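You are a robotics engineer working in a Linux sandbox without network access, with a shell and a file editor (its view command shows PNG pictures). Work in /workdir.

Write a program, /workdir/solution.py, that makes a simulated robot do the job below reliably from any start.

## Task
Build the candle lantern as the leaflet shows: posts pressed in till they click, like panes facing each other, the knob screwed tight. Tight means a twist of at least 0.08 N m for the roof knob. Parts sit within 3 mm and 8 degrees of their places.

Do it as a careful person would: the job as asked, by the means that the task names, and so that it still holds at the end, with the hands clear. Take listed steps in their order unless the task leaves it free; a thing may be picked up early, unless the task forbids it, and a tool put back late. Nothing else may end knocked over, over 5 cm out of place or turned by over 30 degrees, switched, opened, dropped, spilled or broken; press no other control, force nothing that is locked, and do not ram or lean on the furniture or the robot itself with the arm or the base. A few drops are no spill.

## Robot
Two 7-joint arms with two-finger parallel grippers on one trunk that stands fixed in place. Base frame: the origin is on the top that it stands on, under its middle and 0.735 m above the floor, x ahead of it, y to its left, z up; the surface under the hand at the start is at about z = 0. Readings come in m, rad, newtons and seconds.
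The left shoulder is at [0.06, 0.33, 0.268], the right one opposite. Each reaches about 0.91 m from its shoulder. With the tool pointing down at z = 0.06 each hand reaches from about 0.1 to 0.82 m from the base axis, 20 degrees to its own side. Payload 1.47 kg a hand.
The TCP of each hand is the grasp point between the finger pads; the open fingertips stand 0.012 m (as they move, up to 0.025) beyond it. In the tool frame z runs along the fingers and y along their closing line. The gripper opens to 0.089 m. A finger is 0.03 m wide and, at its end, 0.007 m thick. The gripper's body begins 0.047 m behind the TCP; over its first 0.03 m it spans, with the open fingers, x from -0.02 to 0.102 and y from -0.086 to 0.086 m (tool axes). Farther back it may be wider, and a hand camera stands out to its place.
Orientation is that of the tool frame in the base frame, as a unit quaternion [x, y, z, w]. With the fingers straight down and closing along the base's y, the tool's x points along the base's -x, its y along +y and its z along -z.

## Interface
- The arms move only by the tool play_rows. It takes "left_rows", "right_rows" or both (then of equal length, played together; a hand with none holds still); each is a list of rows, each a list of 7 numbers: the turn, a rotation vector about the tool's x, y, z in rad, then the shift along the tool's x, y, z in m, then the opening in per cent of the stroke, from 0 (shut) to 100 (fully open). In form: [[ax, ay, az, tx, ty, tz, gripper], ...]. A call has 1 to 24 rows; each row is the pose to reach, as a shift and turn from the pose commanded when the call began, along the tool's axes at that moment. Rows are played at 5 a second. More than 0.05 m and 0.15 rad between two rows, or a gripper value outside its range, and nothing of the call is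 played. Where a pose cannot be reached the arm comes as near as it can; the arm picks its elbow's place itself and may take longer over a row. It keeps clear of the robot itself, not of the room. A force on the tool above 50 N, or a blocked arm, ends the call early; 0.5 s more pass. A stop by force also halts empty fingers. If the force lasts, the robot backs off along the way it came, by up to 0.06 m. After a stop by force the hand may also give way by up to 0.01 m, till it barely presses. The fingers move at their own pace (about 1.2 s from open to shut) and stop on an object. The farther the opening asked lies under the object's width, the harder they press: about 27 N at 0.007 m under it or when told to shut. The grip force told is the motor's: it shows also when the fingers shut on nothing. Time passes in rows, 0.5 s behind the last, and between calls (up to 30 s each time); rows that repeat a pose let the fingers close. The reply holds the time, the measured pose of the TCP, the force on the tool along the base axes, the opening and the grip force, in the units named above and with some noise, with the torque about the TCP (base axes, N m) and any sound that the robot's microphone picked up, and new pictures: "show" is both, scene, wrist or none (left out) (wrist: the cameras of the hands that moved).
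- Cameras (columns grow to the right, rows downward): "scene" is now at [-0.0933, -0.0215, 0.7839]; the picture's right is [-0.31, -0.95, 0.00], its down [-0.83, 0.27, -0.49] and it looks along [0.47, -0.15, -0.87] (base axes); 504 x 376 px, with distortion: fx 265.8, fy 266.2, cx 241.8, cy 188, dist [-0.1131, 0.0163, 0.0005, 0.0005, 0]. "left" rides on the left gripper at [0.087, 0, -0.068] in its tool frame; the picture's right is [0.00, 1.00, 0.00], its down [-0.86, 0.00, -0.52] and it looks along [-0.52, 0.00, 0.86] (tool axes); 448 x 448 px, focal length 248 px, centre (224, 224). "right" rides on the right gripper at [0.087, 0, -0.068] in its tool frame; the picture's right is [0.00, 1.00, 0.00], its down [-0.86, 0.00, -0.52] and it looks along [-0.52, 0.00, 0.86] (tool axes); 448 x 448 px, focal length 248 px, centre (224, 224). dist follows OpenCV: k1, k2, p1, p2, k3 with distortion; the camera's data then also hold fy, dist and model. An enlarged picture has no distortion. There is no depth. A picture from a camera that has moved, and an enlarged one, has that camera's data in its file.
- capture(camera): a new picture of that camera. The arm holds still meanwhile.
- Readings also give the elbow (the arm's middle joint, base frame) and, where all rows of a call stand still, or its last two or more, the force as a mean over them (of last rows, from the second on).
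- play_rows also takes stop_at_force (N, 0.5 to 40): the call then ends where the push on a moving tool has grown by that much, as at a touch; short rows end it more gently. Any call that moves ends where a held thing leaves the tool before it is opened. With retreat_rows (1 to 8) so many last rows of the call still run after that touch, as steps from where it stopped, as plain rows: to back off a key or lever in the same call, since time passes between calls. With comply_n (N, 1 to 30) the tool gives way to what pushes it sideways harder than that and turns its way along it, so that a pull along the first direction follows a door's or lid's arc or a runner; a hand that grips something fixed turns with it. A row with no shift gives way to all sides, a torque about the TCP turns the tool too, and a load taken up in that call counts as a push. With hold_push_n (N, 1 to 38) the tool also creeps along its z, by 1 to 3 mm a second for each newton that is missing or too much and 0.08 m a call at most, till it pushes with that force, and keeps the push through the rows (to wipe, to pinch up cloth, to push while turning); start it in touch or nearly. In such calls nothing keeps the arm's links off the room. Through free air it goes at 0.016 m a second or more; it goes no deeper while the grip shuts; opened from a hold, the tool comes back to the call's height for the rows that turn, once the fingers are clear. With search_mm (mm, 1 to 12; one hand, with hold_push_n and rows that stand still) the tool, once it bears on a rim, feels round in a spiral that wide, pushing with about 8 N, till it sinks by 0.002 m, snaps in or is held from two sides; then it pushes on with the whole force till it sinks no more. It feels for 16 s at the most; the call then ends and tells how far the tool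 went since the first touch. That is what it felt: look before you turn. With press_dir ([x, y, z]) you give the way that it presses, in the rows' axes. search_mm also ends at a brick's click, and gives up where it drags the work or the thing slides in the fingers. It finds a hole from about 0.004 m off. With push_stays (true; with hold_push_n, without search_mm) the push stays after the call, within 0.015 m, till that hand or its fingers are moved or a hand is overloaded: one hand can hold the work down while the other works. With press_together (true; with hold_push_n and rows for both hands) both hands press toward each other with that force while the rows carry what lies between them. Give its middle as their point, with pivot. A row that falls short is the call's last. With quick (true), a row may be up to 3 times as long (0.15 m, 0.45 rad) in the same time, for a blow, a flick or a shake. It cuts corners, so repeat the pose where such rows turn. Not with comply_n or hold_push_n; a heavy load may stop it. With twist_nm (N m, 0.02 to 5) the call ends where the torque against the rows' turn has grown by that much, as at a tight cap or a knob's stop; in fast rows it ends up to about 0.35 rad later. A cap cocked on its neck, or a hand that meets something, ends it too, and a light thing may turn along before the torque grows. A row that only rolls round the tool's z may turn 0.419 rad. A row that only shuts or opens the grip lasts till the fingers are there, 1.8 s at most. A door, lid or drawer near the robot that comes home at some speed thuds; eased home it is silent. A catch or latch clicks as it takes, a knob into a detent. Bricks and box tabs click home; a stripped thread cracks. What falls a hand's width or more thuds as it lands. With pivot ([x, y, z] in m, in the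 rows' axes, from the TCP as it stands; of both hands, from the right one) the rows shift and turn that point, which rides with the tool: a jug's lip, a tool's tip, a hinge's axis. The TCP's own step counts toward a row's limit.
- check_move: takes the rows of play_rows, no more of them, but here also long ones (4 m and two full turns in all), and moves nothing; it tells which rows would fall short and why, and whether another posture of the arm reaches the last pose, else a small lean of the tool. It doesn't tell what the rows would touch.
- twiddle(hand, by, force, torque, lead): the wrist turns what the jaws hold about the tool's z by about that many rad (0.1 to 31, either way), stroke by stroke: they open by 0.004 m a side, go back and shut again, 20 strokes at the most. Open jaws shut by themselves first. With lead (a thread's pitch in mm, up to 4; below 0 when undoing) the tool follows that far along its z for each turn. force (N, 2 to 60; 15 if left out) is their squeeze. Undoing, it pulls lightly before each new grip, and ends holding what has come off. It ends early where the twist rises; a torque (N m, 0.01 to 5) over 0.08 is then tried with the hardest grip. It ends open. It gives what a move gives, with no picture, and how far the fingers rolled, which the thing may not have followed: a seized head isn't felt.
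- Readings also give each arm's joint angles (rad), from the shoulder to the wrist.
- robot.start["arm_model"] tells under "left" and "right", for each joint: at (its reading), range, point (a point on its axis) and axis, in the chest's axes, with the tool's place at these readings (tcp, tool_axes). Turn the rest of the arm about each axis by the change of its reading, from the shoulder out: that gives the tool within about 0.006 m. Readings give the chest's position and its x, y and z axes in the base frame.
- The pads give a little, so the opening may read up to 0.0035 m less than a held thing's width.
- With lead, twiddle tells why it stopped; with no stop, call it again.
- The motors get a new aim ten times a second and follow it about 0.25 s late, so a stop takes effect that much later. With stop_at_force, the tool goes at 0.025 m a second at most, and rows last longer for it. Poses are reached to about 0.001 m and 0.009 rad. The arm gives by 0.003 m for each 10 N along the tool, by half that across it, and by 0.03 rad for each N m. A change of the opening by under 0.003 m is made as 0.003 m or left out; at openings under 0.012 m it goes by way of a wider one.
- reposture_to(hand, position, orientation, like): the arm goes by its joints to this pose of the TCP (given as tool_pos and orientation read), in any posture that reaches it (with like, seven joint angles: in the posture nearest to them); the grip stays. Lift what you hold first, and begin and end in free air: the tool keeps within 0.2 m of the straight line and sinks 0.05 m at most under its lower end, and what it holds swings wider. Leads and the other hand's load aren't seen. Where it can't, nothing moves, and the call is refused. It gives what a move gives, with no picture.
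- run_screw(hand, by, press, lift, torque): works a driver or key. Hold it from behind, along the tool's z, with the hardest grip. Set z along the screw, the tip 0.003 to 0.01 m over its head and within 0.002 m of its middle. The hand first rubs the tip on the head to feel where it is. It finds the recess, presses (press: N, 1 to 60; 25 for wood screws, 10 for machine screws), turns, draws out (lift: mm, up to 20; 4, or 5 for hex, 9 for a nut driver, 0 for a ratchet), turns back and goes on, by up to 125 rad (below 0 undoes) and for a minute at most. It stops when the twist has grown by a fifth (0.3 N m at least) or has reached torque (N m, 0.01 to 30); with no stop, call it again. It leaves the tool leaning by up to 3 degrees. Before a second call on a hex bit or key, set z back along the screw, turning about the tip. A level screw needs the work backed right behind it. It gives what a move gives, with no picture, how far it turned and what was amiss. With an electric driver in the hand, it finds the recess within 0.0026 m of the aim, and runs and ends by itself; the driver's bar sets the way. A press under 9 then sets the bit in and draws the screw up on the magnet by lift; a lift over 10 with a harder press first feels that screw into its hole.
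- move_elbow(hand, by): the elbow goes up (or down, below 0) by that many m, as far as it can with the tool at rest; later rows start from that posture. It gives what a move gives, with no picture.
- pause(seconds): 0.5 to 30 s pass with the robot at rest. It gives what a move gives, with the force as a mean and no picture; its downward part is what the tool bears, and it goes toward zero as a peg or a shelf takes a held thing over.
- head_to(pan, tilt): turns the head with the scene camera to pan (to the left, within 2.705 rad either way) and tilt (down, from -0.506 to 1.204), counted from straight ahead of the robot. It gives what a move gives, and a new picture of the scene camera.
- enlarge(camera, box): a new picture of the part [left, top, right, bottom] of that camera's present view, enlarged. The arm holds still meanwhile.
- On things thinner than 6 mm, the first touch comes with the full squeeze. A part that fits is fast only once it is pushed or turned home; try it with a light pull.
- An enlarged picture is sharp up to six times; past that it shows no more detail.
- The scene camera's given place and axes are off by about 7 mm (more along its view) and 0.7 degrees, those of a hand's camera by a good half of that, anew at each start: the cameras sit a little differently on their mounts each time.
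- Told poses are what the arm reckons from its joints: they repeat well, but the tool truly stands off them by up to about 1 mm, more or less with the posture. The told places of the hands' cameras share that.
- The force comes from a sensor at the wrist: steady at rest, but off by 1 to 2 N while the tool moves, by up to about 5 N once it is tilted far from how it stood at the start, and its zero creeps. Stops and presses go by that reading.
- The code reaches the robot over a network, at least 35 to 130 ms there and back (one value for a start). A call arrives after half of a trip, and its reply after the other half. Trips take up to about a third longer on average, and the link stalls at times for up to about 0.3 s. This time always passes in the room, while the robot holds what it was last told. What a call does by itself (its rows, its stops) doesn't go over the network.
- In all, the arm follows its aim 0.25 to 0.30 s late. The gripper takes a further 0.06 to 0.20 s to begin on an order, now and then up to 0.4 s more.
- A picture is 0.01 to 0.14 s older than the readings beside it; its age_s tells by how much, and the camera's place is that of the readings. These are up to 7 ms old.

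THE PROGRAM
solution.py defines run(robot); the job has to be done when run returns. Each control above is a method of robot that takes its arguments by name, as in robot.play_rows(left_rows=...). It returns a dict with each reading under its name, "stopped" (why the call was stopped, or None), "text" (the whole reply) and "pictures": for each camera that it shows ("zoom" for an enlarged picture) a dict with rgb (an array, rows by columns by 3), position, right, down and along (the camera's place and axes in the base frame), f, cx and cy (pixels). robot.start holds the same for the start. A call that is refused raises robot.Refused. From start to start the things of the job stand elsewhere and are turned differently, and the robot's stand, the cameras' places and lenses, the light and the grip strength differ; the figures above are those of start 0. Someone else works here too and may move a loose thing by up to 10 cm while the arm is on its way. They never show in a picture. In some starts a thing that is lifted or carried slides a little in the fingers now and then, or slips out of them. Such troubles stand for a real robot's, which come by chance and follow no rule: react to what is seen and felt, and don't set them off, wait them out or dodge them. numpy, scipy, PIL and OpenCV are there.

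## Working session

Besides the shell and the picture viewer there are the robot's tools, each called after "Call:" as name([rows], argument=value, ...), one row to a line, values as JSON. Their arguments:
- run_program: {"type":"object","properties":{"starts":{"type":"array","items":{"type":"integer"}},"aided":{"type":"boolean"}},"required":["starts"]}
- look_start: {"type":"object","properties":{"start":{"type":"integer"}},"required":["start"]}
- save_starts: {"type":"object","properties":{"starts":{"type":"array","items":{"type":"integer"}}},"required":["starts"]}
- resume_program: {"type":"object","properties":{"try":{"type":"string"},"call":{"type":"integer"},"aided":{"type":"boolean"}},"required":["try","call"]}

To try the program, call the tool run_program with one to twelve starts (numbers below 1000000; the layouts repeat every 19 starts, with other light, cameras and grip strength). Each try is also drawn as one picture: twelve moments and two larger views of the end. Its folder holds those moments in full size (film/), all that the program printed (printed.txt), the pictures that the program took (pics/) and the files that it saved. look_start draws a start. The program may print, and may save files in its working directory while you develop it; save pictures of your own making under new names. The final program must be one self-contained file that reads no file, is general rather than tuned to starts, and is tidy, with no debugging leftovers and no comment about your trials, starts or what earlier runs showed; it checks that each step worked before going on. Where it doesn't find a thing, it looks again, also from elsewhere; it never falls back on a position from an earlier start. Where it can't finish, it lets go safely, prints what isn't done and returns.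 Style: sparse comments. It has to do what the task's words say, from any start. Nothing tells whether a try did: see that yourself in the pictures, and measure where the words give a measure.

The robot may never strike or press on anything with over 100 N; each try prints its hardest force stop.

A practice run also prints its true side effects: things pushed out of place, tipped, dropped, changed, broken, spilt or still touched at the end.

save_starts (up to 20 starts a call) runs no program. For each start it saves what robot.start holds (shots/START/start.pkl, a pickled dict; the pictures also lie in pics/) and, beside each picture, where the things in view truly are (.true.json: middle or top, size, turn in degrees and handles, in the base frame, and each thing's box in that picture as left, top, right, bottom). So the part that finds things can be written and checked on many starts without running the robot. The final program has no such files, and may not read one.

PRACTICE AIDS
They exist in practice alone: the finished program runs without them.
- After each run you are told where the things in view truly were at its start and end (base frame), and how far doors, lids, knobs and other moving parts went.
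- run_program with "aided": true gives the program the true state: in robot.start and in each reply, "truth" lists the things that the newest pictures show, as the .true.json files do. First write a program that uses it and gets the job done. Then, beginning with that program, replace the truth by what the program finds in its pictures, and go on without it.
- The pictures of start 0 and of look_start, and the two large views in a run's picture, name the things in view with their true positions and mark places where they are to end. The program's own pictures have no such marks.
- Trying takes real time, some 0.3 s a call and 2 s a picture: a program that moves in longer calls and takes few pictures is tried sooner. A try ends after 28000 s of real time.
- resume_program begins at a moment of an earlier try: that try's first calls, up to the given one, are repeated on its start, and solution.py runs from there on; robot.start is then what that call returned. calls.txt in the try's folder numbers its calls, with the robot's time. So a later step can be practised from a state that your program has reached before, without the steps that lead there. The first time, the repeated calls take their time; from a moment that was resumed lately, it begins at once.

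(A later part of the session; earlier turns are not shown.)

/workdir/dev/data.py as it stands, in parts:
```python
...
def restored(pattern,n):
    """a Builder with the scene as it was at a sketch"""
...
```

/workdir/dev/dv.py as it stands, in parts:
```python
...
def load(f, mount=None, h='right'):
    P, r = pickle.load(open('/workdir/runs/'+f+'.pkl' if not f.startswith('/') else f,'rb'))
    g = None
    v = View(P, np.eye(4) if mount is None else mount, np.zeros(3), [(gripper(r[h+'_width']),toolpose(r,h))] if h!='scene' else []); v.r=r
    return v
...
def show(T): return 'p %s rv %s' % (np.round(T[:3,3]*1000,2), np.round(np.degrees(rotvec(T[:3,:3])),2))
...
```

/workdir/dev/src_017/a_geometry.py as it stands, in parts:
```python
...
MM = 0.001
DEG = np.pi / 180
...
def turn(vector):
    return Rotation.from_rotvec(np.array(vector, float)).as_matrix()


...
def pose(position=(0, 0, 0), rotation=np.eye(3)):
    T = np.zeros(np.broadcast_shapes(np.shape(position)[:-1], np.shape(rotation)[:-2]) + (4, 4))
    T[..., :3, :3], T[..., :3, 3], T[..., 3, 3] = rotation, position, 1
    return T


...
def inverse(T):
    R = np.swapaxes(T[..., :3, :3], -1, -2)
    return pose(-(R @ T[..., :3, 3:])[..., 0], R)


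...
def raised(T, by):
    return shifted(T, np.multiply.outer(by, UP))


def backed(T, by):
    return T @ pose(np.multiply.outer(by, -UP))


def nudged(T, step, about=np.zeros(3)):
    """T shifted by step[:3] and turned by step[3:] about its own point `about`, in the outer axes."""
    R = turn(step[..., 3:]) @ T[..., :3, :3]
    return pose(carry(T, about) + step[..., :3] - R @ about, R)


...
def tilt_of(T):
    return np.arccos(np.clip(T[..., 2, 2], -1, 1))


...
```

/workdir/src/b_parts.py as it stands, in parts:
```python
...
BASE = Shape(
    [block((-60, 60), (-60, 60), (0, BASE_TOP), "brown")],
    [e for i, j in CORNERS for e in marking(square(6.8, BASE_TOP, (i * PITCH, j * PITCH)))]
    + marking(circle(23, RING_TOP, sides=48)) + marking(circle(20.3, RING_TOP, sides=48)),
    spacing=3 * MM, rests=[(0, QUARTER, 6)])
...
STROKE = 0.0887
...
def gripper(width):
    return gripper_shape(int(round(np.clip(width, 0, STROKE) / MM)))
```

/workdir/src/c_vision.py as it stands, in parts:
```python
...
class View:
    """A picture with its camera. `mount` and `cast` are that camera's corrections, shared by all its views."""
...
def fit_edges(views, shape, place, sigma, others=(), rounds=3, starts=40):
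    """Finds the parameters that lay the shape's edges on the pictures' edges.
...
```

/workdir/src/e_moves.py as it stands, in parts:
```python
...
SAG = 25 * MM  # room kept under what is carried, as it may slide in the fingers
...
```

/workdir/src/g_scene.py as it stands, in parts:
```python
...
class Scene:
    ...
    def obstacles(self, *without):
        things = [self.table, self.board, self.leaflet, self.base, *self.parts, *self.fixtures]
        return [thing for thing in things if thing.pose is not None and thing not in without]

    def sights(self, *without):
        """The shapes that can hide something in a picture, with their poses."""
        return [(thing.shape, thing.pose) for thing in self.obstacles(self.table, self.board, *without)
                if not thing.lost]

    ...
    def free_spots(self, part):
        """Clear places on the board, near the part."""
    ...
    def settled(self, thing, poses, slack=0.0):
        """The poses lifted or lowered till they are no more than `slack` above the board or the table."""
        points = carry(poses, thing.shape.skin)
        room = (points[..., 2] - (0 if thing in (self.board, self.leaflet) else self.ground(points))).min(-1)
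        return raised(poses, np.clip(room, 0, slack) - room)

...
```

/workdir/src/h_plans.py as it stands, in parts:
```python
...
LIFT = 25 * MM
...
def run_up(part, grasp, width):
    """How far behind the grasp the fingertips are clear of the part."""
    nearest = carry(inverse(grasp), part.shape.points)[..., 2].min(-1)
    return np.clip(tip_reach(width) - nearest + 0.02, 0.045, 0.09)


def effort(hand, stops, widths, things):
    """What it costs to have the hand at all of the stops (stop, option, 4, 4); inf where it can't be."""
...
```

```bash
cd /workdir && for r in runs/020_* runs/017_* runs/016_*; do echo -n "${r#runs/} "; grep -a calibrated $r/log.txt | sed -e 's/  */ /g' | python3 -c "
import sys,re
for l in sys.stdin:
    m=re.findall(r'\[(.*?)\]',l); print(l.split()[3][0], m[0].split()[2], 'mz',m[2].split()[2], l.split()[-1], end=' | ')
"; grep -a "found post" $r/log.txt | grep -a TRUE | tail -4 | sed -e 's/.*TRUE off \[\(.*\)\].*/\1/' | awk '{printf "%s ",$3}'; echo -n " || "; grep -a "confirm post" $r/log.txt | grep -av sketch| sed -e 's/.*p \[\([^]]*\)\].*/\1/' | awk '{printf "%s ",$3}'; echo; done
```

```text
020_start40 r 9. mz -1.4 0.63 | l 9.1 mz 1.1 0.62 | -6.7 0.1 0.3 0.3  || 11. 17.2 11.1 23.3 17.2 11.1 16.9 11.2 16.8 
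020_start41 r 9.3 mz -6. 0.63 | l 9.7 mz -4.5 0.52 | 0.3 0.3 0.4 0.3  || 11. 17.2 11.3 17.1 11.2 17.4 11.4 17.3 
020_start42 r 10.8 mz -1.8 0.56 | l 7.7 mz 6.2 0.55 | 1.5 1.7 1.6 1.7  || 12.7 18.1 12.7 18.5 12.6 18.6 12.7 18.8 
020_start43 r 9. mz -0.3 0.58 | l 8.4 mz -0.6 0.61 | -0.5 -0.3 -0.4 -0.3  || 10.3 16.6 10.5 16.5 10.5 16.6 10.5 16.5 
020_start44 r 9. mz -3.8 0.58 | l 8.7 mz -8.7 0.63 | -0.1 -0. -0.2 -0.1  || 10.7 16.4 10.8 16.4 10.7 16.7 10.8 16.5 
020_start45 r 8.9 mz -0.4 0.6 | l 9.5 mz 1.6 0.62 | -0.4 0. 0. 0.2  || 10.5 17.1 10.8 17. 10.9 16.9 10.9 17.1 
020_start47 r 9.1 mz -7.9 0.62 | l 10.2 mz -7.6 0.6 | 0.5 0.7 0.8 1.1  || 11.5 18.3 11.7 18. 11.6 18.3 11.8 18.2 
020_start48 r 8.5 mz 4. 0.61 | l 9.1 mz 3.4 0.57 | -0.4 -0.3 -0.4 -0.2  || 10.3 16.4 10.4 16.3 10.5 16.4 10.5 16.4 
020_start49 r 8.8 mz -2.1 0.62 | l 9.2 mz 10.2 0.6 | 0.4 0.6 0.4 0.6  || 11.2 17.1 11.3 17.6 11.3 17.6 11.4 17.3 
020_start50 r 7.3 mz 6.5 0.6 | l 9.9 mz -8.7 0.64 | 0.5 0.9 0.8 1.3  || 11.6 18.1 12. 18.1 11.8 17.9 12.2 17.8 
020_start51 r 9.2 mz 4.3 0.61 | l 10. mz -1.6 0.49 | 0.4 0.3 0.4 0.3  || 11.1 17.3 11.2 17.2 11.1 17.1 11.1 16.8 
020_start53 r 8. mz 2.5 0.53 | l 9. mz -2.8 0.64 | 0.1 -0. -0.2 0.2  || 10.9 16.7 11.1 17.1 10.8 17.1 11.2 16.9 
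017_start20 r 8.8 mz -2.2 0.61 | l 9.7 mz -0.4 0.6 | -0. 0.1 -0.3 -0.3  || 10.6 16.7 10.8 16.6 10.5 16.6 10.6 16.5 
017_start33 r 9.3 mz 4.2 0.62 | l 8.3 mz 5.8 0.58 | -1. -0.3 -0.6 -0.6  || 9.9 16.3 10.4 16.1 10.3 16.6 10.4 16.5 
017_start35 r 8.6 mz -3.4 0.63 | l 7. mz 2.8 0.58 | -1.6 -1.4 -1.8 -1.7  || 8.9 14.7 9.1 14.6 8.9 14.8 9.1 15.1 
017_start36 r 9.8 mz -4.1 0.65 | l 8.4 mz 2.4 0.61 | -0.2 -0.6 -0.2 -0.8  || 10.5 16.6 10.4 16.4 10.6 16.7 10.2 16.5 
017_start38 r 9. mz -6.6 0.59 | l 7.7 mz 5.1 0.64 | -0.9 -1. -0.6 -1.2  || 10. 16. 9.9 15.9 10.2 15.8 9.7 15.5 
017_start39 r 8.8 mz 0.3 0.61 | l 8.5 mz -0.5 0.61 | 0.2 0.1 -0. -0.2  || 10.8 16.7 10.8 16.6 10.7 16.5 10.7 16.7 
017_start46 r 8.3 mz -4.1 0.62 | l 8.5 mz -0.4 0.62 | -0.2 -0.5 -0.6 -0.5  || 10.6 16.1 10.5 16.9 10.5 16.4 10.4 16.4 
017_start52 r 8.8 mz 2.9 0.63 | l 9.1 mz 2. 0.57 | 0.3 0.4 0.5 0.4  || 11.1 17.1 11.2 17.1 11.3 17.3 11. 17.1 
017_start54 r 8.5 mz -2.6 0.63 | l 9.4 mz -0.5 0.63 | 0.4 0.1 0.3 0.2  || 11.2 17.7 11.1 17.4 11.3 17.4 11.2 17. 
017_start56 r 7.1 mz 2.4 0.61 | l 9.4 mz -6.6 0.63 | -1.5 -1.4 -1.7 -1.3  || 9.5 15. 9.3 14.8 9.1 14.5 9.5 15. 
017_start57 r 8.2 mz -1.9 0.64 | l 10.1 mz 0.1 0.61 | 0.7 0.8 1.1 0.6  || 11.9 18.2 11.9 18.8 12. 18.9 11.9 18.7 
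017_start65 r 8.2 mz -5.3 0.58 | l 7.7 mz 7.3 0.61 | -0.7 -0.8 -0.5 -0.7  || 10. 16.2 10.2 16.3 10.2 15.7 10.2 16.4 
016_start21 r 9.1 mz -1.2 0.62 | l 8.4 mz 2.7 0.64 | -0.5 0. -0.3 -0.2  || 10.2 16.8 10.7 16.4 10.6 16.4 10.7 16.6 
016_start22 r 8.6 mz 7.5 0.59 | l 8.5 mz -5.5 0.62 | -0.2 -0.2 -0.4 -0.1  || 10.6 16.1 10.7 16.5 10.5 16.3 10.7 16.5 
016_start23 r 8.6 mz 0.8 0.59 | l 8.6 mz 3.9 0.57 | -0.2 -0.1 -0.4 -0.  || 10.5 16.5 10.8 16.4 10.5 16.5 10.8 16.5 
016_start24 r 9.6 mz 3.9 0.59 | l 8.6 mz 0.6 0.6 | -0.2 -0.4 0.1 -0.2  || 10.5 16.7 10.5 16.2 10.9 16.6 10.7 16.6 
016_start25 r 8.7 mz -6.8 0.6 | l 9.5 mz -5.3 0.56 | 0.8 0.7 0.6 0.6  || 11.5 17.6 11.5 17.3 11.6 17.6 11.3 17.4 
016_start26 r 8.7 mz 2.5 0.6 | l 9.3 mz 0.7 0.59 | -0.4 -0.1 -0.1 -0.3  || 10.3 16.5 10.5 16.3 10.6 16.6 10.5 16.4 
016_start28 r 8.2 mz 3.3 0.58 | l 9.5 mz -7.3 0.63 | 0.5 0.5 0.4 0.2  || 11.7 18. 11.6 17.8 11.3 17.6 11.2 16.7 
016_start29 r 8.2 mz 1.4 0.58 | l 9.7 mz -7. 0.63 | -0.7 -0.7 -1.1 -0.8  || 10.1 16.2 10.2 16.2 10. 16. 10.1 16.3 
016_start30 r 8.7 mz -1.3 0.61 | l 7.6 mz -11. 0.53 | -0.8 -0.9 -1.5 -1.3  || 9.8 15.5 9.7 15.8 9.4 15.6 9.7 15.7 
016_start31 r 8.8 mz 2.1 0.64 | l 8.6 mz -2.3 0.58 | 0.1 -0.1 0.1 -0.1  || 10.5 18.5 18.1 16.8 11. 16.9 10.9 16.7 11. 16.8 
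016_start32 r 8.8 mz 6.7 0.59 | l 10.1 mz -9. 0.57 | -0.4 -0.1 0.2 1.1  || 10.9 16.9 10.6 17.1 10.7 16.8 10.5 10.1 17.9 
016_start34 r 7.9 mz 0.7 0.6 | l 9.8 mz 0.1 0.62 | 1.1 0.5 1. 0.9  || 11.9 17.6 11.6 17.8 12. 18. 11.8 17.9 
```

```bash
cd /workdir && cat dev/dv.py | head -60; ls runs/020_start42/pics | head -50; grep -a calibrated runs/020_start42/log.txt
```

```text
"""dev helpers: load the sources and pictures, draw overlays"""
import glob, pickle, os, time
exec(''.join(open(f).read() for f in sorted(glob.glob('/workdir/src/[a-z]_*.py'))+['/workdir/dev/layer.py']))
np.set_printoptions(precision=4, suppress=True, linewidth=170)
def toolpose(r,h): return pose(r[h+'_tool_pos'], Rotation.from_quat(r[h+'_orientation']).as_matrix())
def load(f, mount=None, h='right'):
    P, r = pickle.load(open('/workdir/runs/'+f+'.pkl' if not f.startswith('/') else f,'rb'))
    g = None
    v = View(P, np.eye(4) if mount is None else mount, np.zeros(3), [(gripper(r[h+'_width']),toolpose(r,h))] if h!='scene' else []); v.r=r
    return v
def overlay(v, items, others=(), k=2, gamma=0.65, col=(0,255,255)):
    im = cv2.resize((255*(v.rgb/255.)**gamma).astype(np.uint8), None, fx=k, fy=k, interpolation=cv2.INTER_CUBIC).copy()
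    for shape,T in items:
        idx = visible_edges(v, shape, T, v.camera, others)
        for u in v.project(carry(T, shape.at[idx])):
            cv2.circle(im, tuple(np.round(((u+.5)*k-.5)*8).astype(int)), 8, col, -1, cv2.LINE_AA, 3)
    return im
def save(ims, name='a', cols=2):
    H=max(i.shape[0] for i in ims); W=max(i.shape[1] for i in ims); rows=(len(ims)+cols-1)//cols
    o=np.zeros((rows*H,cols*W,3),np.uint8)
    for n,i in enumerate(ims): o[n//cols*H:n//cols*H+i.shape[0], n%cols*W:n%cols*W+i.shape[1]]=i
    cv2.imwrite(f'/workdir/v/{name}.png', o[...,::-1])
def show(T): return 'p %s rv %s' % (np.round(T[:3,3]*1000,2), np.round(np.degrees(rotvec(T[:3,:3])),2))
def kload(pattern):
    f=sorted(glob.glob('/workdir/runs/'+pattern+'*.pkl'))[0]; d=pickle.load(open(f,'rb')); V=[]
    for v in d['views']:
        T=v['told']; V.append(View(dict(rgb=v['rgb'],position=T[:3,3],right=T[:3,0],down=T[:3,1],along=T[:3,2],f=v['f'],cx=v['centre'][0]+.5,cy=v['centre'][1]+.5),v['mount'],v['cast'],[(gripper(v['width']),v['tool'])]))
    return V,d
000_left.json
000_left.png
000_right.json
000_right.png
000_scene.json
000_scene.png
013_left.json
013_left.png
017_left.json
017_left.png
020_left.json
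020_left.png
029_right.json
029_right.png
033_right.json
033_right.png
036_right.json
036_right.png
041_zoom.json
041_zoom.png
045_zoom.json
045_zoom.png
048_zoom.json
048_zoom.png
052_zoom.json
052_zoom.png
056_zoom.json
056_zoom.png
068_zoom.json
068_zoom.png
072_zoom.json
072_zoom.png
076_zoom.json
076_zoom.png
079_zoom.json
079_zoom.png
083_zoom.json
083_zoom.png
088_zoom.json
088_zoom.png
096_zoom.json
096_zoom.png
099_zoom.json
099_zoom.png
110_zoom.json
110_zoom.png
161_zoom.json
161_zoom.png
211_zoom.json
211_zoom.png
  79   70 calibrated right p [459.  -30.2  10.8] rv [-0.  -0.   0.2] p [-1.1 -2.1 -1.8] rv [ 0.2 -0.3 -0.1] 0.56
 121  105 calibrated left p [459.4 -30.6   7.7] rv [-0.  -0.  -0.1] p [0.2 1.5 6.2] rv [0.2 0.1 0. ] 0.55
```

```bash
cd /workdir/dev && cat ../runs/020_start42/pics/041_zoom.json; echo; cat > t31.py <<'E'
from data import *
import json,sys
from dv import _B
def pic(f):
    j=json.load(open(f)); j['rgb']=cv2.imread(f[:-5]+'.png')[...,::-1].copy(); return j
def cal(views, mount, base, others, zs):
    for doubt, starts in ((1.0, 200), (0.5, 100), (0.2, 40)):
        def moved(x): return nudged(base, np.r_[x[:3], 0, 0, x[3]])
        def remounted(x): return pose(x[4:7], turn(x[7:]))
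        sigma = doubt * np.r_[5*MM,5*MM,zs, DEG, [6 * MM] * 3, [0.6 * DEG] * 3]
        x, support = fit_edges(views, BASE, lambda x, view: (moved(x), view.camera @ remounted(x)), sigma, others, starts=starts)
        base, mount[:] = moved(x), mount @ remounted(x)
    return base, support
for run in sys.argv[1:]:
    n=int(run.split('start')[1]); b,V,d=restored(run+'/k001',n); sc=b.scene
    Z=sorted(glob.glob(f'/workdir/runs/{run}/pics/*_zoom.json'))[:10]
    for k,h in enumerate(('right','left')):
        for zs in (5*MM,0.01*MM):
            M=np.eye(4); views=[View(pic(f),M,np.zeros(3)) for f in Z[5*k:5*k+5]]
            hand=b.hands[1-k]
            for v in views: v.covers=[(gripper(STROKE),v.told@inverse(hand.told_lens))]
            B=sc.base.pose.copy(); B[2,3]=0.009; B[:2,3]+=[0.003,-0.002]
            B,s=cal(views,M,B,sc.sights(sc.base),zs)
            print(run,h,zs,show(B),show(M),round(s,3))
E
python3 t31.py 020_start42 020_start50 017_start35 017_start56 020_start47 016_start30
```

```text
{"position": [0.3152, -0.0174, 0.2609], "right": [0.0947, 0.9955, -0.0041], "down": [0.848, -0.0785, 0.5241], "along": [0.5214, -0.0531, -0.8517], "f": 783.0, "cx": 236.6, "cy": 239.8, "age_s": 0.015}
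020_start42 right 0.005 p [458.97 -30.22  10.84] rv [-0.   -0.    0.16] p [-1.   -2.23 -1.75] rv [ 0.16 -0.28 -0.08] 0.576
020_start42 right 1e-05 p [459.09 -30.17   9.  ] rv [-0.   -0.    0.13] p [-1.56 -2.81 -0.12] rv [ 0.21 -0.16 -0.  ] 0.501
020_start42 left 0.005 p [459.4  -30.58   7.65] rv [-0.  -0.  -0.2] p [0.28 1.21 6.36] rv [0.18 0.12 0.07] 0.579
020_start42 left 1e-05 p [459.32 -30.56   9.  ] rv [-0.   -0.   -0.27] p [0.54 2.46 5.05] rv [0.31 0.06 0.13] 0.521
020_start50 right 0.005 p [460.64 -30.14   7.18] rv [ 0.   -0.   -0.51] p [ 1.07 -6.67  6.68] rv [-0.38  0.57  0.21] 0.62
020_start50 right 1e-05 p [460.62 -30.19   9.  ] rv [ 0.   -0.   -0.59] p [ 1.69 -5.4   4.93] rv [-0.31  0.44  0.23] 0.505
020_start50 left 0.005 p [458.85 -30.65   9.83] rv [ 0.   -0.   -0.33] p [-0.53 -2.64 -8.59] rv [-0.19  0.16  0.09] 0.663
020_start50 left 1e-05 p [458.89 -30.67   9.  ] rv [ 0.   -0.   -0.32] p [-0.49 -3.06 -7.85] rv [-0.21  0.16  0.08] 0.635
017_start35 right 0.005 p [460.29 -30.4    8.51] rv [-0.    0.   -0.11] p [-0.78  0.38 -3.2 ] rv [-0.23  0.23 -0.  ] 0.653
017_start35 right 1e-05 p [460.25 -30.42   9.  ] rv [-0.    0.   -0.15] p [-0.66  0.66 -3.63] rv [-0.22  0.21  0.03] 0.644
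017_start35 left 0.005 p [460.63 -29.73   6.95] rv [-0.    0.    0.09] p [-1.51 -1.08  2.84] rv [ 0.07 -0.14 -0.07] 0.612
017_start35 left 1e-05 p [460.64 -29.68   9.  ] rv [-0.    0.    0.03] p [-1.36  0.18  1.02] rv [ 0.12 -0.17 -0.02] 0.536
017_start56 right 0.005 p [460.29 -29.92   7.01] rv [0.   0.   0.02] p [-0.53 -1.18  2.56] rv [-0.06 -0.47 -0.13] 0.632
017_start56 right 1e-05 p [460.31 -29.98   9.  ] rv [0.   0.   0.04] p [-0.75  0.25  0.74] rv [ 0.03 -0.43 -0.14] 0.538
017_start56 left 0.005 p [459.88 -30.02   9.4 ] rv [0.   0.   0.08] p [-0.52 -1.2  -6.41] rv [0.19 0.22 0.19] 0.661
017_start56 left 1e-05 p [459.9  -30.03   9.  ] rv [0.   0.   0.09] p [-0.56 -1.46 -6.05] rv [0.18 0.23 0.19] 0.652
020_start47 right 0.005 p [460.79 -30.91   9.06] rv [ 0.    0.   -0.13] p [-0.   -3.37 -7.77] rv [ 0.19 -0.15 -0.22] 0.638
020_start47 right 1e-05 p [460.79 -30.91   9.  ] rv [ 0.    0.   -0.13] p [ 0.   -3.4  -7.72] rv [ 0.18 -0.15 -0.22] 0.639
020_start47 left 0.005 p [459.98 -29.66  10.16] rv [0.   0.   0.21] p [ 0.76 -2.71 -7.57] rv [-0.03 -0.34 -0.16] 0.623
020_start47 left 1e-05 p [460.12 -29.69   9.  ] rv [0.   0.   0.23] p [ 0.55 -3.36 -6.5 ] rv [-0.07 -0.31 -0.18] 0.587
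016_start30 right 0.005 p [459.9  -29.49   8.66] rv [ 0.   -0.    0.14] p [ 3.29  0.08 -1.2 ] rv [ 0.26  0.05 -0.1 ] 0.633
016_start30 right 1e-05 p [459.89 -29.51   9.  ] rv [ 0.   -0.    0.14] p [ 3.24  0.32 -1.51] rv [ 0.28  0.06 -0.1 ] 0.629
016_start30 left 0.005 p [459.86 -30.1    7.55] rv [ 0.   -0.    0.27] p [ -4.89  -0.06 -10.81] rv [ 0.01 -0.05  0.13] 0.564
016_start30 left 1e-05 p [459.71 -30.     9.  ] rv [ 0.   -0.    0.19] p [ -5.07   0.86 -12.16] rv [0.07 0.01 0.21] 0.514
```

```bash
cd /workdir && awk '$1>=700 && $1<=915' runs/020_start49/log.txt | grep -av " find \|feel\|  hold" | sed -e 's/  */ /g' | cut -c1-190 | head -70
```

```text
 704 998 lowered [ 0.23 -0.4 0.24 -0.18 0.15 -0.16] [-1.9 -1.5 6.8 0.01 0.08 0.01] 
 705 1000 ease [ 1.7 -0.2 3.4 0.06 0.05 -0.03]
 706 1001 ease [ 0.1 -0.1 1.6 0.07 -0.03 -0.02]
 709 1004 confirm roof moved 0.9 support 0.67 p [460.5 -30.7 130.2] rv [ 0.2 -0.1 0. ]
 709 1004 sketch k040_confirm_roof
 709 1004 seat roof False off [0. 0. 0.6] turned 0.2
 709 1004 PART knob 
 725 1018 found knob p [437.3 221.7 16.4] rv [96. -1.4 13.2] support 0.44 TRUE off [ 0.4 -0.6 0.8] tilt 96
 725 1018 sketch k041_find_knob
 725 1018 seat knob True off [ -22.8 252.5 -155.3] turned 95.7
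 725 1018 plans fit 0.01 [None, None]
 725 1018 plans fit 0.004 [None, None]
 725 1020 plans set down 0.01 [None, None]
 725 1021 plans set down 0.004 [None, None]
 725 1024 plans set down 0.01 [6.49, 5.37]
 725 1024 plan knob right cost 5.37 STAGE p [ 5.9 21.9 23.9] rv [ 88.3 67.7 -74.4] -> roof p [ 0. 0. 42.] rv [ 0. 0. 45.]
 736 1029 confirm knob moved 0.5 support 0.45 p [437.4 221.7 15.9] rv [96. -1.4 13.2]
 736 1029 sketch k042_confirm_knob
 740 1033 at grasp [-0.04 -0.46 0.85 -0.18 -0.02 0.03] [ 0.1 0.8 -0.3 -0.12 0.02 0.02]
 742 1034 gripped 0.0276 16.0 [ 0.1 0.7 -0.2 -0.1 0.02 0.03]
 753 1048 in hand knob [-1.12 -0.05 1.14 -0.06 0.03 0.34 0.1 0. 0. ] support 0.59 0.59
 753 1048 guide [-0.82 0.59 -1.31 0. 0. -0.03] support 0.49 p [459.6 -30.2 128.3] rv [-0. 0. 0.1]
 753 1048 sketch k043_hand_knob
 758 1055 BLOCKED 11.0 [-1.1 0.9 7.3 -0.1 -0.04 0.03] [-1.1 0.9 0. ]
 762 1062 BLOCKED 10.8 [ 0.1 0.5 5.9 -0.08 -0.06 0.07] [-0.737 0.675 0. ]
 767 1069 BLOCKED 10.9 [-1.3 -0.2 6.7 -0.14 -0.03 -0.01] [-1.3 -0.2 0. ]
 771 1075 BLOCKED 10.3 [ 0.2 0.8 5.9 -0.1 -0.08 0.03] [0.2 0.8 0. ]
 775 1082 BLOCKED 10.0 [-0.8 1. 6.3 -0.13 -0.06 0.01] [-0.8 1. 0. ]
 780 1092 lowered [-1.89 2.72 7.37 -0.13 -0.34 0.13] [ 0.6 0.2 6.7 -0.14 -0.08 0.01] 
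 781 1094 ease [-0.4 -0.2 3.2 -0.04 0. 0. ]
 782 1096 ease [0.5 0. 1.5 0.01 0. 0.03]
 798 1111 sketch k044_find_knob
 813 1128 found knob p [422. 146.3 13. ] rv [ 28. -106.7 -113.9] support 0.44 TRUE off [ 0.4 -0.3 1. ] tilt 73
 813 1128 sketch k045_find_knob
 827 1139 found knob p [422.2 147. 8.7] rv [ 23.8 -90.3 -122.7] support 0.39 TRUE off [ 0.6 -0.3 0.4] tilt 73
 827 1139 sketch k046_find_knob
 827 1139 seat knob True off [ -37.2 177.3 -161.7] turned 72.4
 827 1140 plans fit 0.01 [None, None]
 827 1140 plans fit 0.004 [None, None]
 827 1141 plans set down 0.01 [4.84, 3.85]
 827 1141 plan knob right cost 3.85 STAGE p [ 0. 16.5 36. ] rv [ 100.3 -100.3 42.4] -> table p [444.7 97. 9. ] rv [ 0. 0. 45.]
 835 1147 confirm knob moved 0.8 support 0.73 p [422.5 146.4 8.4] rv [ 24.1 -90.4 -122.5]
 835 1147 sketch k047_confirm_knob
 839 1151 at grasp [ 0.48 -0.29 -0.64 -0.17 -0.02 -0.1 ] [0. 0. 1.1 0.02 0.03 0.02]
 841 1153 gripped 0.0271 16.7 [-0.2 0.2 1.4 0.01 0. 0.03]
 857 1172 in hand knob [ 0.16 0.01 -0.28 -0.51 1.02 -0.12 0.45 0. 0. ] support 0.66 0.66
 857 1172 sketch k048_hand_knob
 861 1177 lowered [ 0.97 -0.37 0.03 -0.33 -0.44 -0.07] [-2.1 -0.9 3.9 -0.17 -0.07 -0.01] 
 862 1178 ease [ 1.1 0.2 2.6 -0.07 -0.13 0.05]
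 862 1180 ease [ 0.3 0.2 0.9 -0.04 -0.07 0.02]
 885 1199 found knob p [445.6 96.9 9.1] rv [ 0.1 0.9 -20.8] support 0.46 TRUE off [ 0.8 -0.2 -0.4] tilt 0
 885 1199 sketch k049_find_knob
 885 1199 seat knob True off [ -13.9 127.1 -161.2] turned 0.9
 885 1200 plans fit 0.01 [2.92, 1.75]
 885 1200 plan knob right cost 1.75 final p [-0. 0. 36.] rv [109.6 142.8 -0. ] -> roof p [ 0. 0. 42.] rv [ 0. 0. -45.]
 891 1205 confirm knob moved 0.7 support 0.67 p [445.7 97.2 9.5] rv [ 0.1 0.2 -20.7]
 891 1205 sketch k050_confirm_knob
 895 1208 at grasp [-0.27 0.09 0.21 -0.18 0.38 -0.28] [ 0. 0.4 0. -0.1 -0.01 0. ]
 897 1212 gripped 0.0276 16.3 [ 0.2 0.5 0.2 -0.1 0.02 0. ]
 905 1222 in hand knob [-1.21 0.65 -0.19 6.58 0.58 -0.28 0.92 0. 0. ] support 0.61 0.51
 905 1222 guide [ 0.11 -1.21 0.88 -0. -0. 0.02] support 0.62 p [459.7 -31.4 129.2] rv [-0. 0. 0.1]
 905 1222 sketch k051_hand_knob
 911 1231 lowered [ 0.58 -0.23 5.64 0.31 -0.03 0.18] [-1.5 -2. 5.4 0.08 0.08 0.02] 
```

```bash
cd /workdir && awk '$1>=740 && $1<=783' runs/020_start49/log.txt | sed -e 's/  */ /g' | cut -c1-150 | head -70; python3 -c "
import cv2,numpy as np
a=[cv2.imread('runs/020_start49/'+f+'.jpg') for f in ('k042_confirm_knob','k043_hand_knob','k051_hand_knob')]
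cv2.imwrite('v/a.png',np.hstack([cv2.resize(x,(560,560)) for x in a]))"
```

```text
 740 1033 at grasp [-0.04 -0.46 0.85 -0.18 -0.02 0.03] [ 0.1 0.8 -0.3 -0.12 0.02 0.02]
 742 1034 gripped 0.0276 16.0 [ 0.1 0.7 -0.2 -0.1 0.02 0.03]
 753 1048 hold [-0.32 0.02 0.83 -0.03 -0.04 0.16 -0.4 0. 0. ] support 0.56
 753 1048 hold [-1.12 -0.05 1.14 -0.06 0.03 0.34 0.1 0. 0. ] support 0.59
 753 1048 hold [ 0.01 0.17 0.17 -0.06 -0.11 -0. 15.14 0. 0. ] support 0.22
 753 1048 hold [-1.28 -0.03 1.94 -0.06 -0.35 0.33 10.5 0. 0. ] support 0.28
 753 1048 in hand knob [-1.12 -0.05 1.14 -0.06 0.03 0.34 0.1 0. 0. ] support 0.59 0.59
 753 1048 guide [-0.82 0.59 -1.31 0. 0. -0.03] support 0.49 p [459.6 -30.2 128.3] rv [-0. 0. 0.1]
 753 1048 sketch k043_hand_knob
 756 1051 feel [-0.03 0.73 14.17 -0.38 0.11 -0.3 ] [ 0.1 -0.2 0.6 0.09 0.05 0.02]
 757 1052 feel [-0.33 0.73 10.97 -0.38 0.11 -0.3 ] [ 0. -0.1 1. 0. 0.01 0. ]
 758 1054 feel [-0.19 1.07 10.98 -0.01 -0.12 0.1 ] [-1. -0.1 5.2 -0.12 -0.03 0.01]
 758 1055 feel [-0.14 0.96 11.02 -0.05 -0.2 0.14] [-1.1 0.9 7.3 -0.1 -0.04 0.03]
 758 1055 BLOCKED 11.0 [-1.1 0.9 7.3 -0.1 -0.04 0.03] [-1.1 0.9 0. ]
 760 1058 feel [-0.23 0.73 12.97 -0.38 0.11 -0.3 ] [ 0. -0.5 0.2 0.04 0.02 0.04]
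 761 1059 feel [-0.27 0.7 11.03 -0.46 -0.03 -0.31] [-0.7 -0.2 3.1 -0.04 -0.01 0.02]
 762 1061 feel [-0.17 0.78 11.04 -0.43 -0.13 -0.42] [-0.8 -0.5 4.8 -0.05 -0.01 0.01]
 762 1062 feel [-0.59 1.22 10.75 -0.4 -0.25 -0.32] [ 0.1 0.5 5.9 -0.08 -0.06 0.07]
 762 1062 BLOCKED 10.8 [ 0.1 0.5 5.9 -0.08 -0.06 0.07] [-0.737 0.675 0. ]
 764 1065 feel [-0.8 2.04 12.57 0.16 0.16 0.11] [0.1 0. 0.4 0.05 0.03 0. ]
 765 1066 feel [-0.94 2. 10.93 0.07 0.02 0.11] [-0.6 -0.2 4. -0.05 0. -0.02]
 766 1067 feel [-0.79 1.97 10.98 -0.01 -0.12 0.1 ] [-0.5 -0.3 4.6 -0.14 -0.03 -0.03]
 767 1069 feel [-0.68 2.21 10.93 -0.13 -0.16 0.07] [-1.3 -0.2 6.7 -0.14 -0.03 -0.01]
 767 1069 BLOCKED 10.9 [-1.3 -0.2 6.7 -0.14 -0.03 -0.01] [-1.3 -0.2 0. ]
 768 1071 feel [-1.56 1.23 12.89 0.13 -0.39 0.15] [ 0.1 0. 0. 0. 0.01 -0.01]
 769 1072 feel [-1.55 1.35 10.67 -0.03 -0.48 0.08] [-0.3 0. 3.5 -0.04 0. -0.06]
 770 1073 feel [-1.56 1.47 10.55 0.04 -0.52 0. ] [-0.5 -0.4 4.8 -0.11 -0.03 -0.04]
 771 1075 feel [-1.88 2.02 10.3 0.04 -0.72 0.28] [ 0.2 0.8 5.9 -0.1 -0.08 0.03]
 771 1075 BLOCKED 10.3 [ 0.2 0.8 5.9 -0.1 -0.08 0.03] [0.2 0.8 0. ]
 772 1077 feel [-2.25 2.37 12.26 0.2 0.14 -0.32] [0. 0. 0.1 0.01 0.01 0.01]
 773 1078 feel [-1.44 2.54 10.28 0.16 0.08 -0.37] [-1.1 0.3 2.9 -0.07 -0.03 0.02]
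 774 1080 feel [-1.73 2.77 10.1 0. -0.2 -0.38] [ 0. 0.6 5.3 -0.12 -0.08 0.02]
 775 1082 feel [-1.63 2.67 10. 0. -0.2 -0.38] [-0.8 1. 6.3 -0.13 -0.06 0.01]
 775 1082 BLOCKED 10.0 [-0.8 1. 6.3 -0.13 -0.06 0.01] [-0.8 1. 0. ]
 776 1084 feel [-2.72 2.48 11.03 -0.53 0.08 0.25] [ 0. -0.1 0.4 0.06 0.04 0.01]
 777 1085 feel [-2.5 2.25 9.78 -0.33 -0.04 0.16] [-0.5 -0.3 2.9 -0.05 -0.01 -0.03]
 778 1087 feel [-2.52 2.82 9.36 -0.15 -0.23 0.17] [-1.2 0.5 6.1 -0.11 -0.05 -0.03]
 779 1089 feel [-2.17 2.69 8.66 -0.16 -0.22 0.03] [-0.3 -0.2 4.2 -0.06 -0.04 0.01]
 779 1090 feel [-1.92 2.71 7.42 -0.15 -0.04 0.11] [ 0. -0.2 3.3 -0.06 -0.03 0.01]
 780 1092 feel [-1.89 2.72 7.37 -0.13 -0.34 0.13] [ 0.6 0.2 6.7 -0.14 -0.08 0.01]
 780 1092 lowered [-1.89 2.72 7.37 -0.13 -0.34 0.13] [ 0.6 0.2 6.7 -0.14 -0.08 0.01] 
 781 1094 ease [-0.4 -0.2 3.2 -0.04 0. 0. ]
 782 1096 ease [0.5 0. 1.5 0.01 0. 0.03]
```

View /workdir/v/a.png

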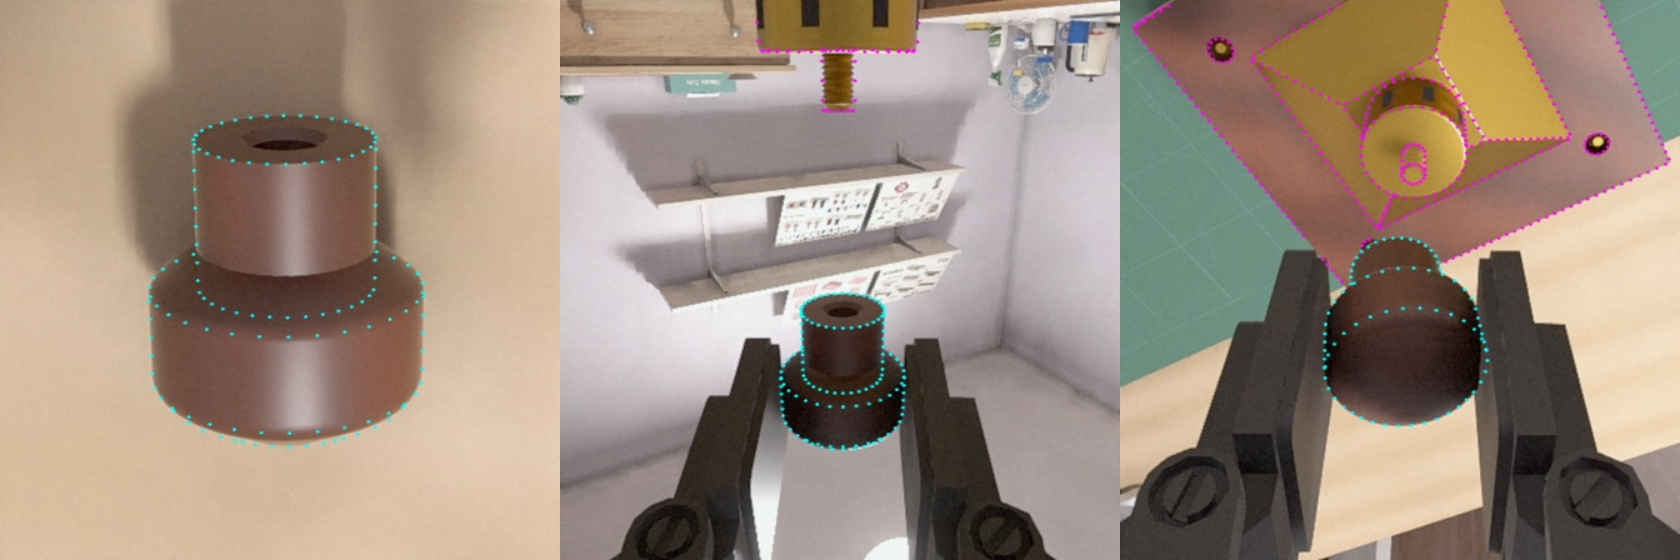

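```bash
cd /workdir && grep -a "plan knob.*STAGE.*roof" runs/*/log.txt | sed -e 's/  */ /g' | cut -c1-200; echo; grep -a "plan knob.*STAGE.*table" runs/0{15,16,17,20}*/log.txt | sed -e 's/  */ /g' | cut -c1-200; cat > dev/t32.py <<'E'
from data import *
b,V,d=restored('020_start49/k041',49); sc=b.scene
knob=sc.knob; knob.pose=sc.settled(knob,d['poses'][0],np.inf); knob.lost=False
print(show(knob.pose), knob.pose[:3,2])
spots=sc.free_spots(knob); print(np.array(spots))
fam=knob.kind.fallen
picks=knob.pose@fam.tools
for h in b.hands:
    back=run_up(knob,fam.tools,fam.width)
    stops = np.array([picks, backed(picks, back / 2), backed(picks, back), raised(picks, LIFT + SAG)])
    c=effort(h,stops,[fam.width,fam.width+0.02],sc.obstacles(knob))+fam.costs
    c[picks[:,2,2]>-0.2]=np.inf
    o=np.argsort(c)[:12]
    print(h.side,np.isfinite(c).sum(),c[o].round(2))
    for k in o[:6]: print('   ',show(fam.tools[k]),'lean',np.round(np.pi-tilt_of(fam.tools[k]),2),'tool x in knob',fam.tools[k][:3,0].round(2),'tool z',picks[k,:3,2].round(2))
E
cd dev; python3 t32.py
```

```text
runs/016_start30/log.txt: 913 1331 plan knob right cost 5.33 STAGE p [ 5.9 21.9 23.9] rv [ 88.3 67.7 -74.4] -> roof p [ 0. 0. 42.] rv [ 0. 0. 45.]
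runs/020_start49/log.txt: 725 1024 plan knob right cost 5.37 STAGE p [ 5.9 21.9 23.9] rv [ 88.3 67.7 -74.4] -> roof p [ 0. 0. 42.] rv [ 0. 0. 45.]

runs/016_start32/log.txt: 815 1288 plan knob right cost 6.29 STAGE p [-4.3 15.9 36. ] rv [ 84.9 110.6 -35.9] -> table p [474.3 97.9 9. ] rv [ 0. 0. 45.]
runs/017_start46/log.txt: 815 1741 plan knob right cost 1.49 STAGE p [-4.8 4.8 42. ] rv [ 62.7 151.4 -9.5] -> table p [297.6 -78.4 9. ] rv [0. 0. 0.]
runs/020_start49/log.txt: 827 1141 plan knob right cost 3.85 STAGE p [ 0. 16.5 36. ] rv [ 100.3 -100.3 42.4] -> table p [444.7 97. 9. ] rv [ 0. 0. 45.]
runs/020_start51/log.txt: 778 1059 plan knob right cost 6.81 STAGE p [ 0. 16.5 36. ] rv [100.3 100.3 -42.4] -> table p [446.3 97.1 9. ] rv [ 0. 0. 45.]
p [437.31 221.68  16.35] rv [95.99 -1.38 13.21] [ 0.1371 -0.9856 -0.0994]
[[ 0.2983 -0.0787  0.009 ]
 [ 0.2104 -0.1373  0.009 ]
 [ 0.4447  0.097   0.009 ]
 [ 0.1517 -0.0496  0.009 ]]
left 8 [4.04 4.08 4.34 4.62 4.65 4.67 5.03 5.35  inf  inf  inf  inf]
    p [ 5.87 21.89 23.91] rv [ 88.27  67.73 -74.35] lean 1.4 tool x in knob [ 0.04  0.16 -0.99] tool z [-0.13  0.25 -0.96]
    p [ 5.87 21.89 23.91] rv [ 64.21 -83.68  54.08] lean 1.4 tool x in knob [-0.04 -0.16  0.99] tool z [-0.13  0.25 -0.96]
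    p [ 0.   22.67 23.91] rv [ 76.43 -76.43  64.37] lean 1.4 tool x in knob [-0.   -0.17  0.99] tool z [ 0.13  0.29 -0.95]
    p [ 4.85 18.09 23.23] rv [ 88.27  67.73 -74.35] lean 1.4 tool x in knob [ 0.04  0.16 -0.99] tool z [-0.13  0.25 -0.96]
    p [ 0.   22.67 23.91] rv [ 76.43  76.43 -64.37] lean 1.4 tool x in knob [ 0.    0.17 -0.99] tool z [ 0.13  0.29 -0.95]
    p [ 4.85 18.09 23.23] rv [ 64.21 -83.68  54.08] lean 1.4 tool x in knob [-0.04 -0.16  0.99] tool z [-0.13  0.25 -0.96]
right 8 [3.99 4.05 4.27 4.35 4.58 4.63 4.96 5.03  inf  inf  inf  inf]
    p [ 5.87 21.89 23.91] rv [ 88.27  67.73 -74.35] lean 1.4 tool x in knob [ 0.04  0.16 -0.99] tool z [-0.13  0.25 -0.96]
    p [ 5.87 21.89 23.91] rv [ 64.21 -83.68  54.08] lean 1.4 tool x in knob [-0.04 -0.16  0.99] tool z [-0.13  0.25 -0.96]
    p [ 0.   22.67 23.91] rv [ 76.43  76.43 -64.37] lean 1.4 tool x in knob [ 0.    0.17 -0.99] tool z [ 0.13  0.29 -0.95]
    p [ 0.   22.67 23.91] rv [ 76.43 -76.43  64.37] lean 1.4 tool x in knob [-0.   -0.17  0.99] tool z [ 0.13  0.29 -0.95]
    p [ 4.85 18.09 23.23] rv [ 88.27  67.73 -74.35] lean 1.4 tool x in knob [ 0.04  0.16 -0.99] tool z [-0.13  0.25 -0.96]
    p [ 4.85 18.09 23.23] rv [ 64.21 -83.68  54.08] lean 1.4 tool x in knob [-0.04 -0.16  0.99] tool z [-0.13  0.25 -0.96]
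```

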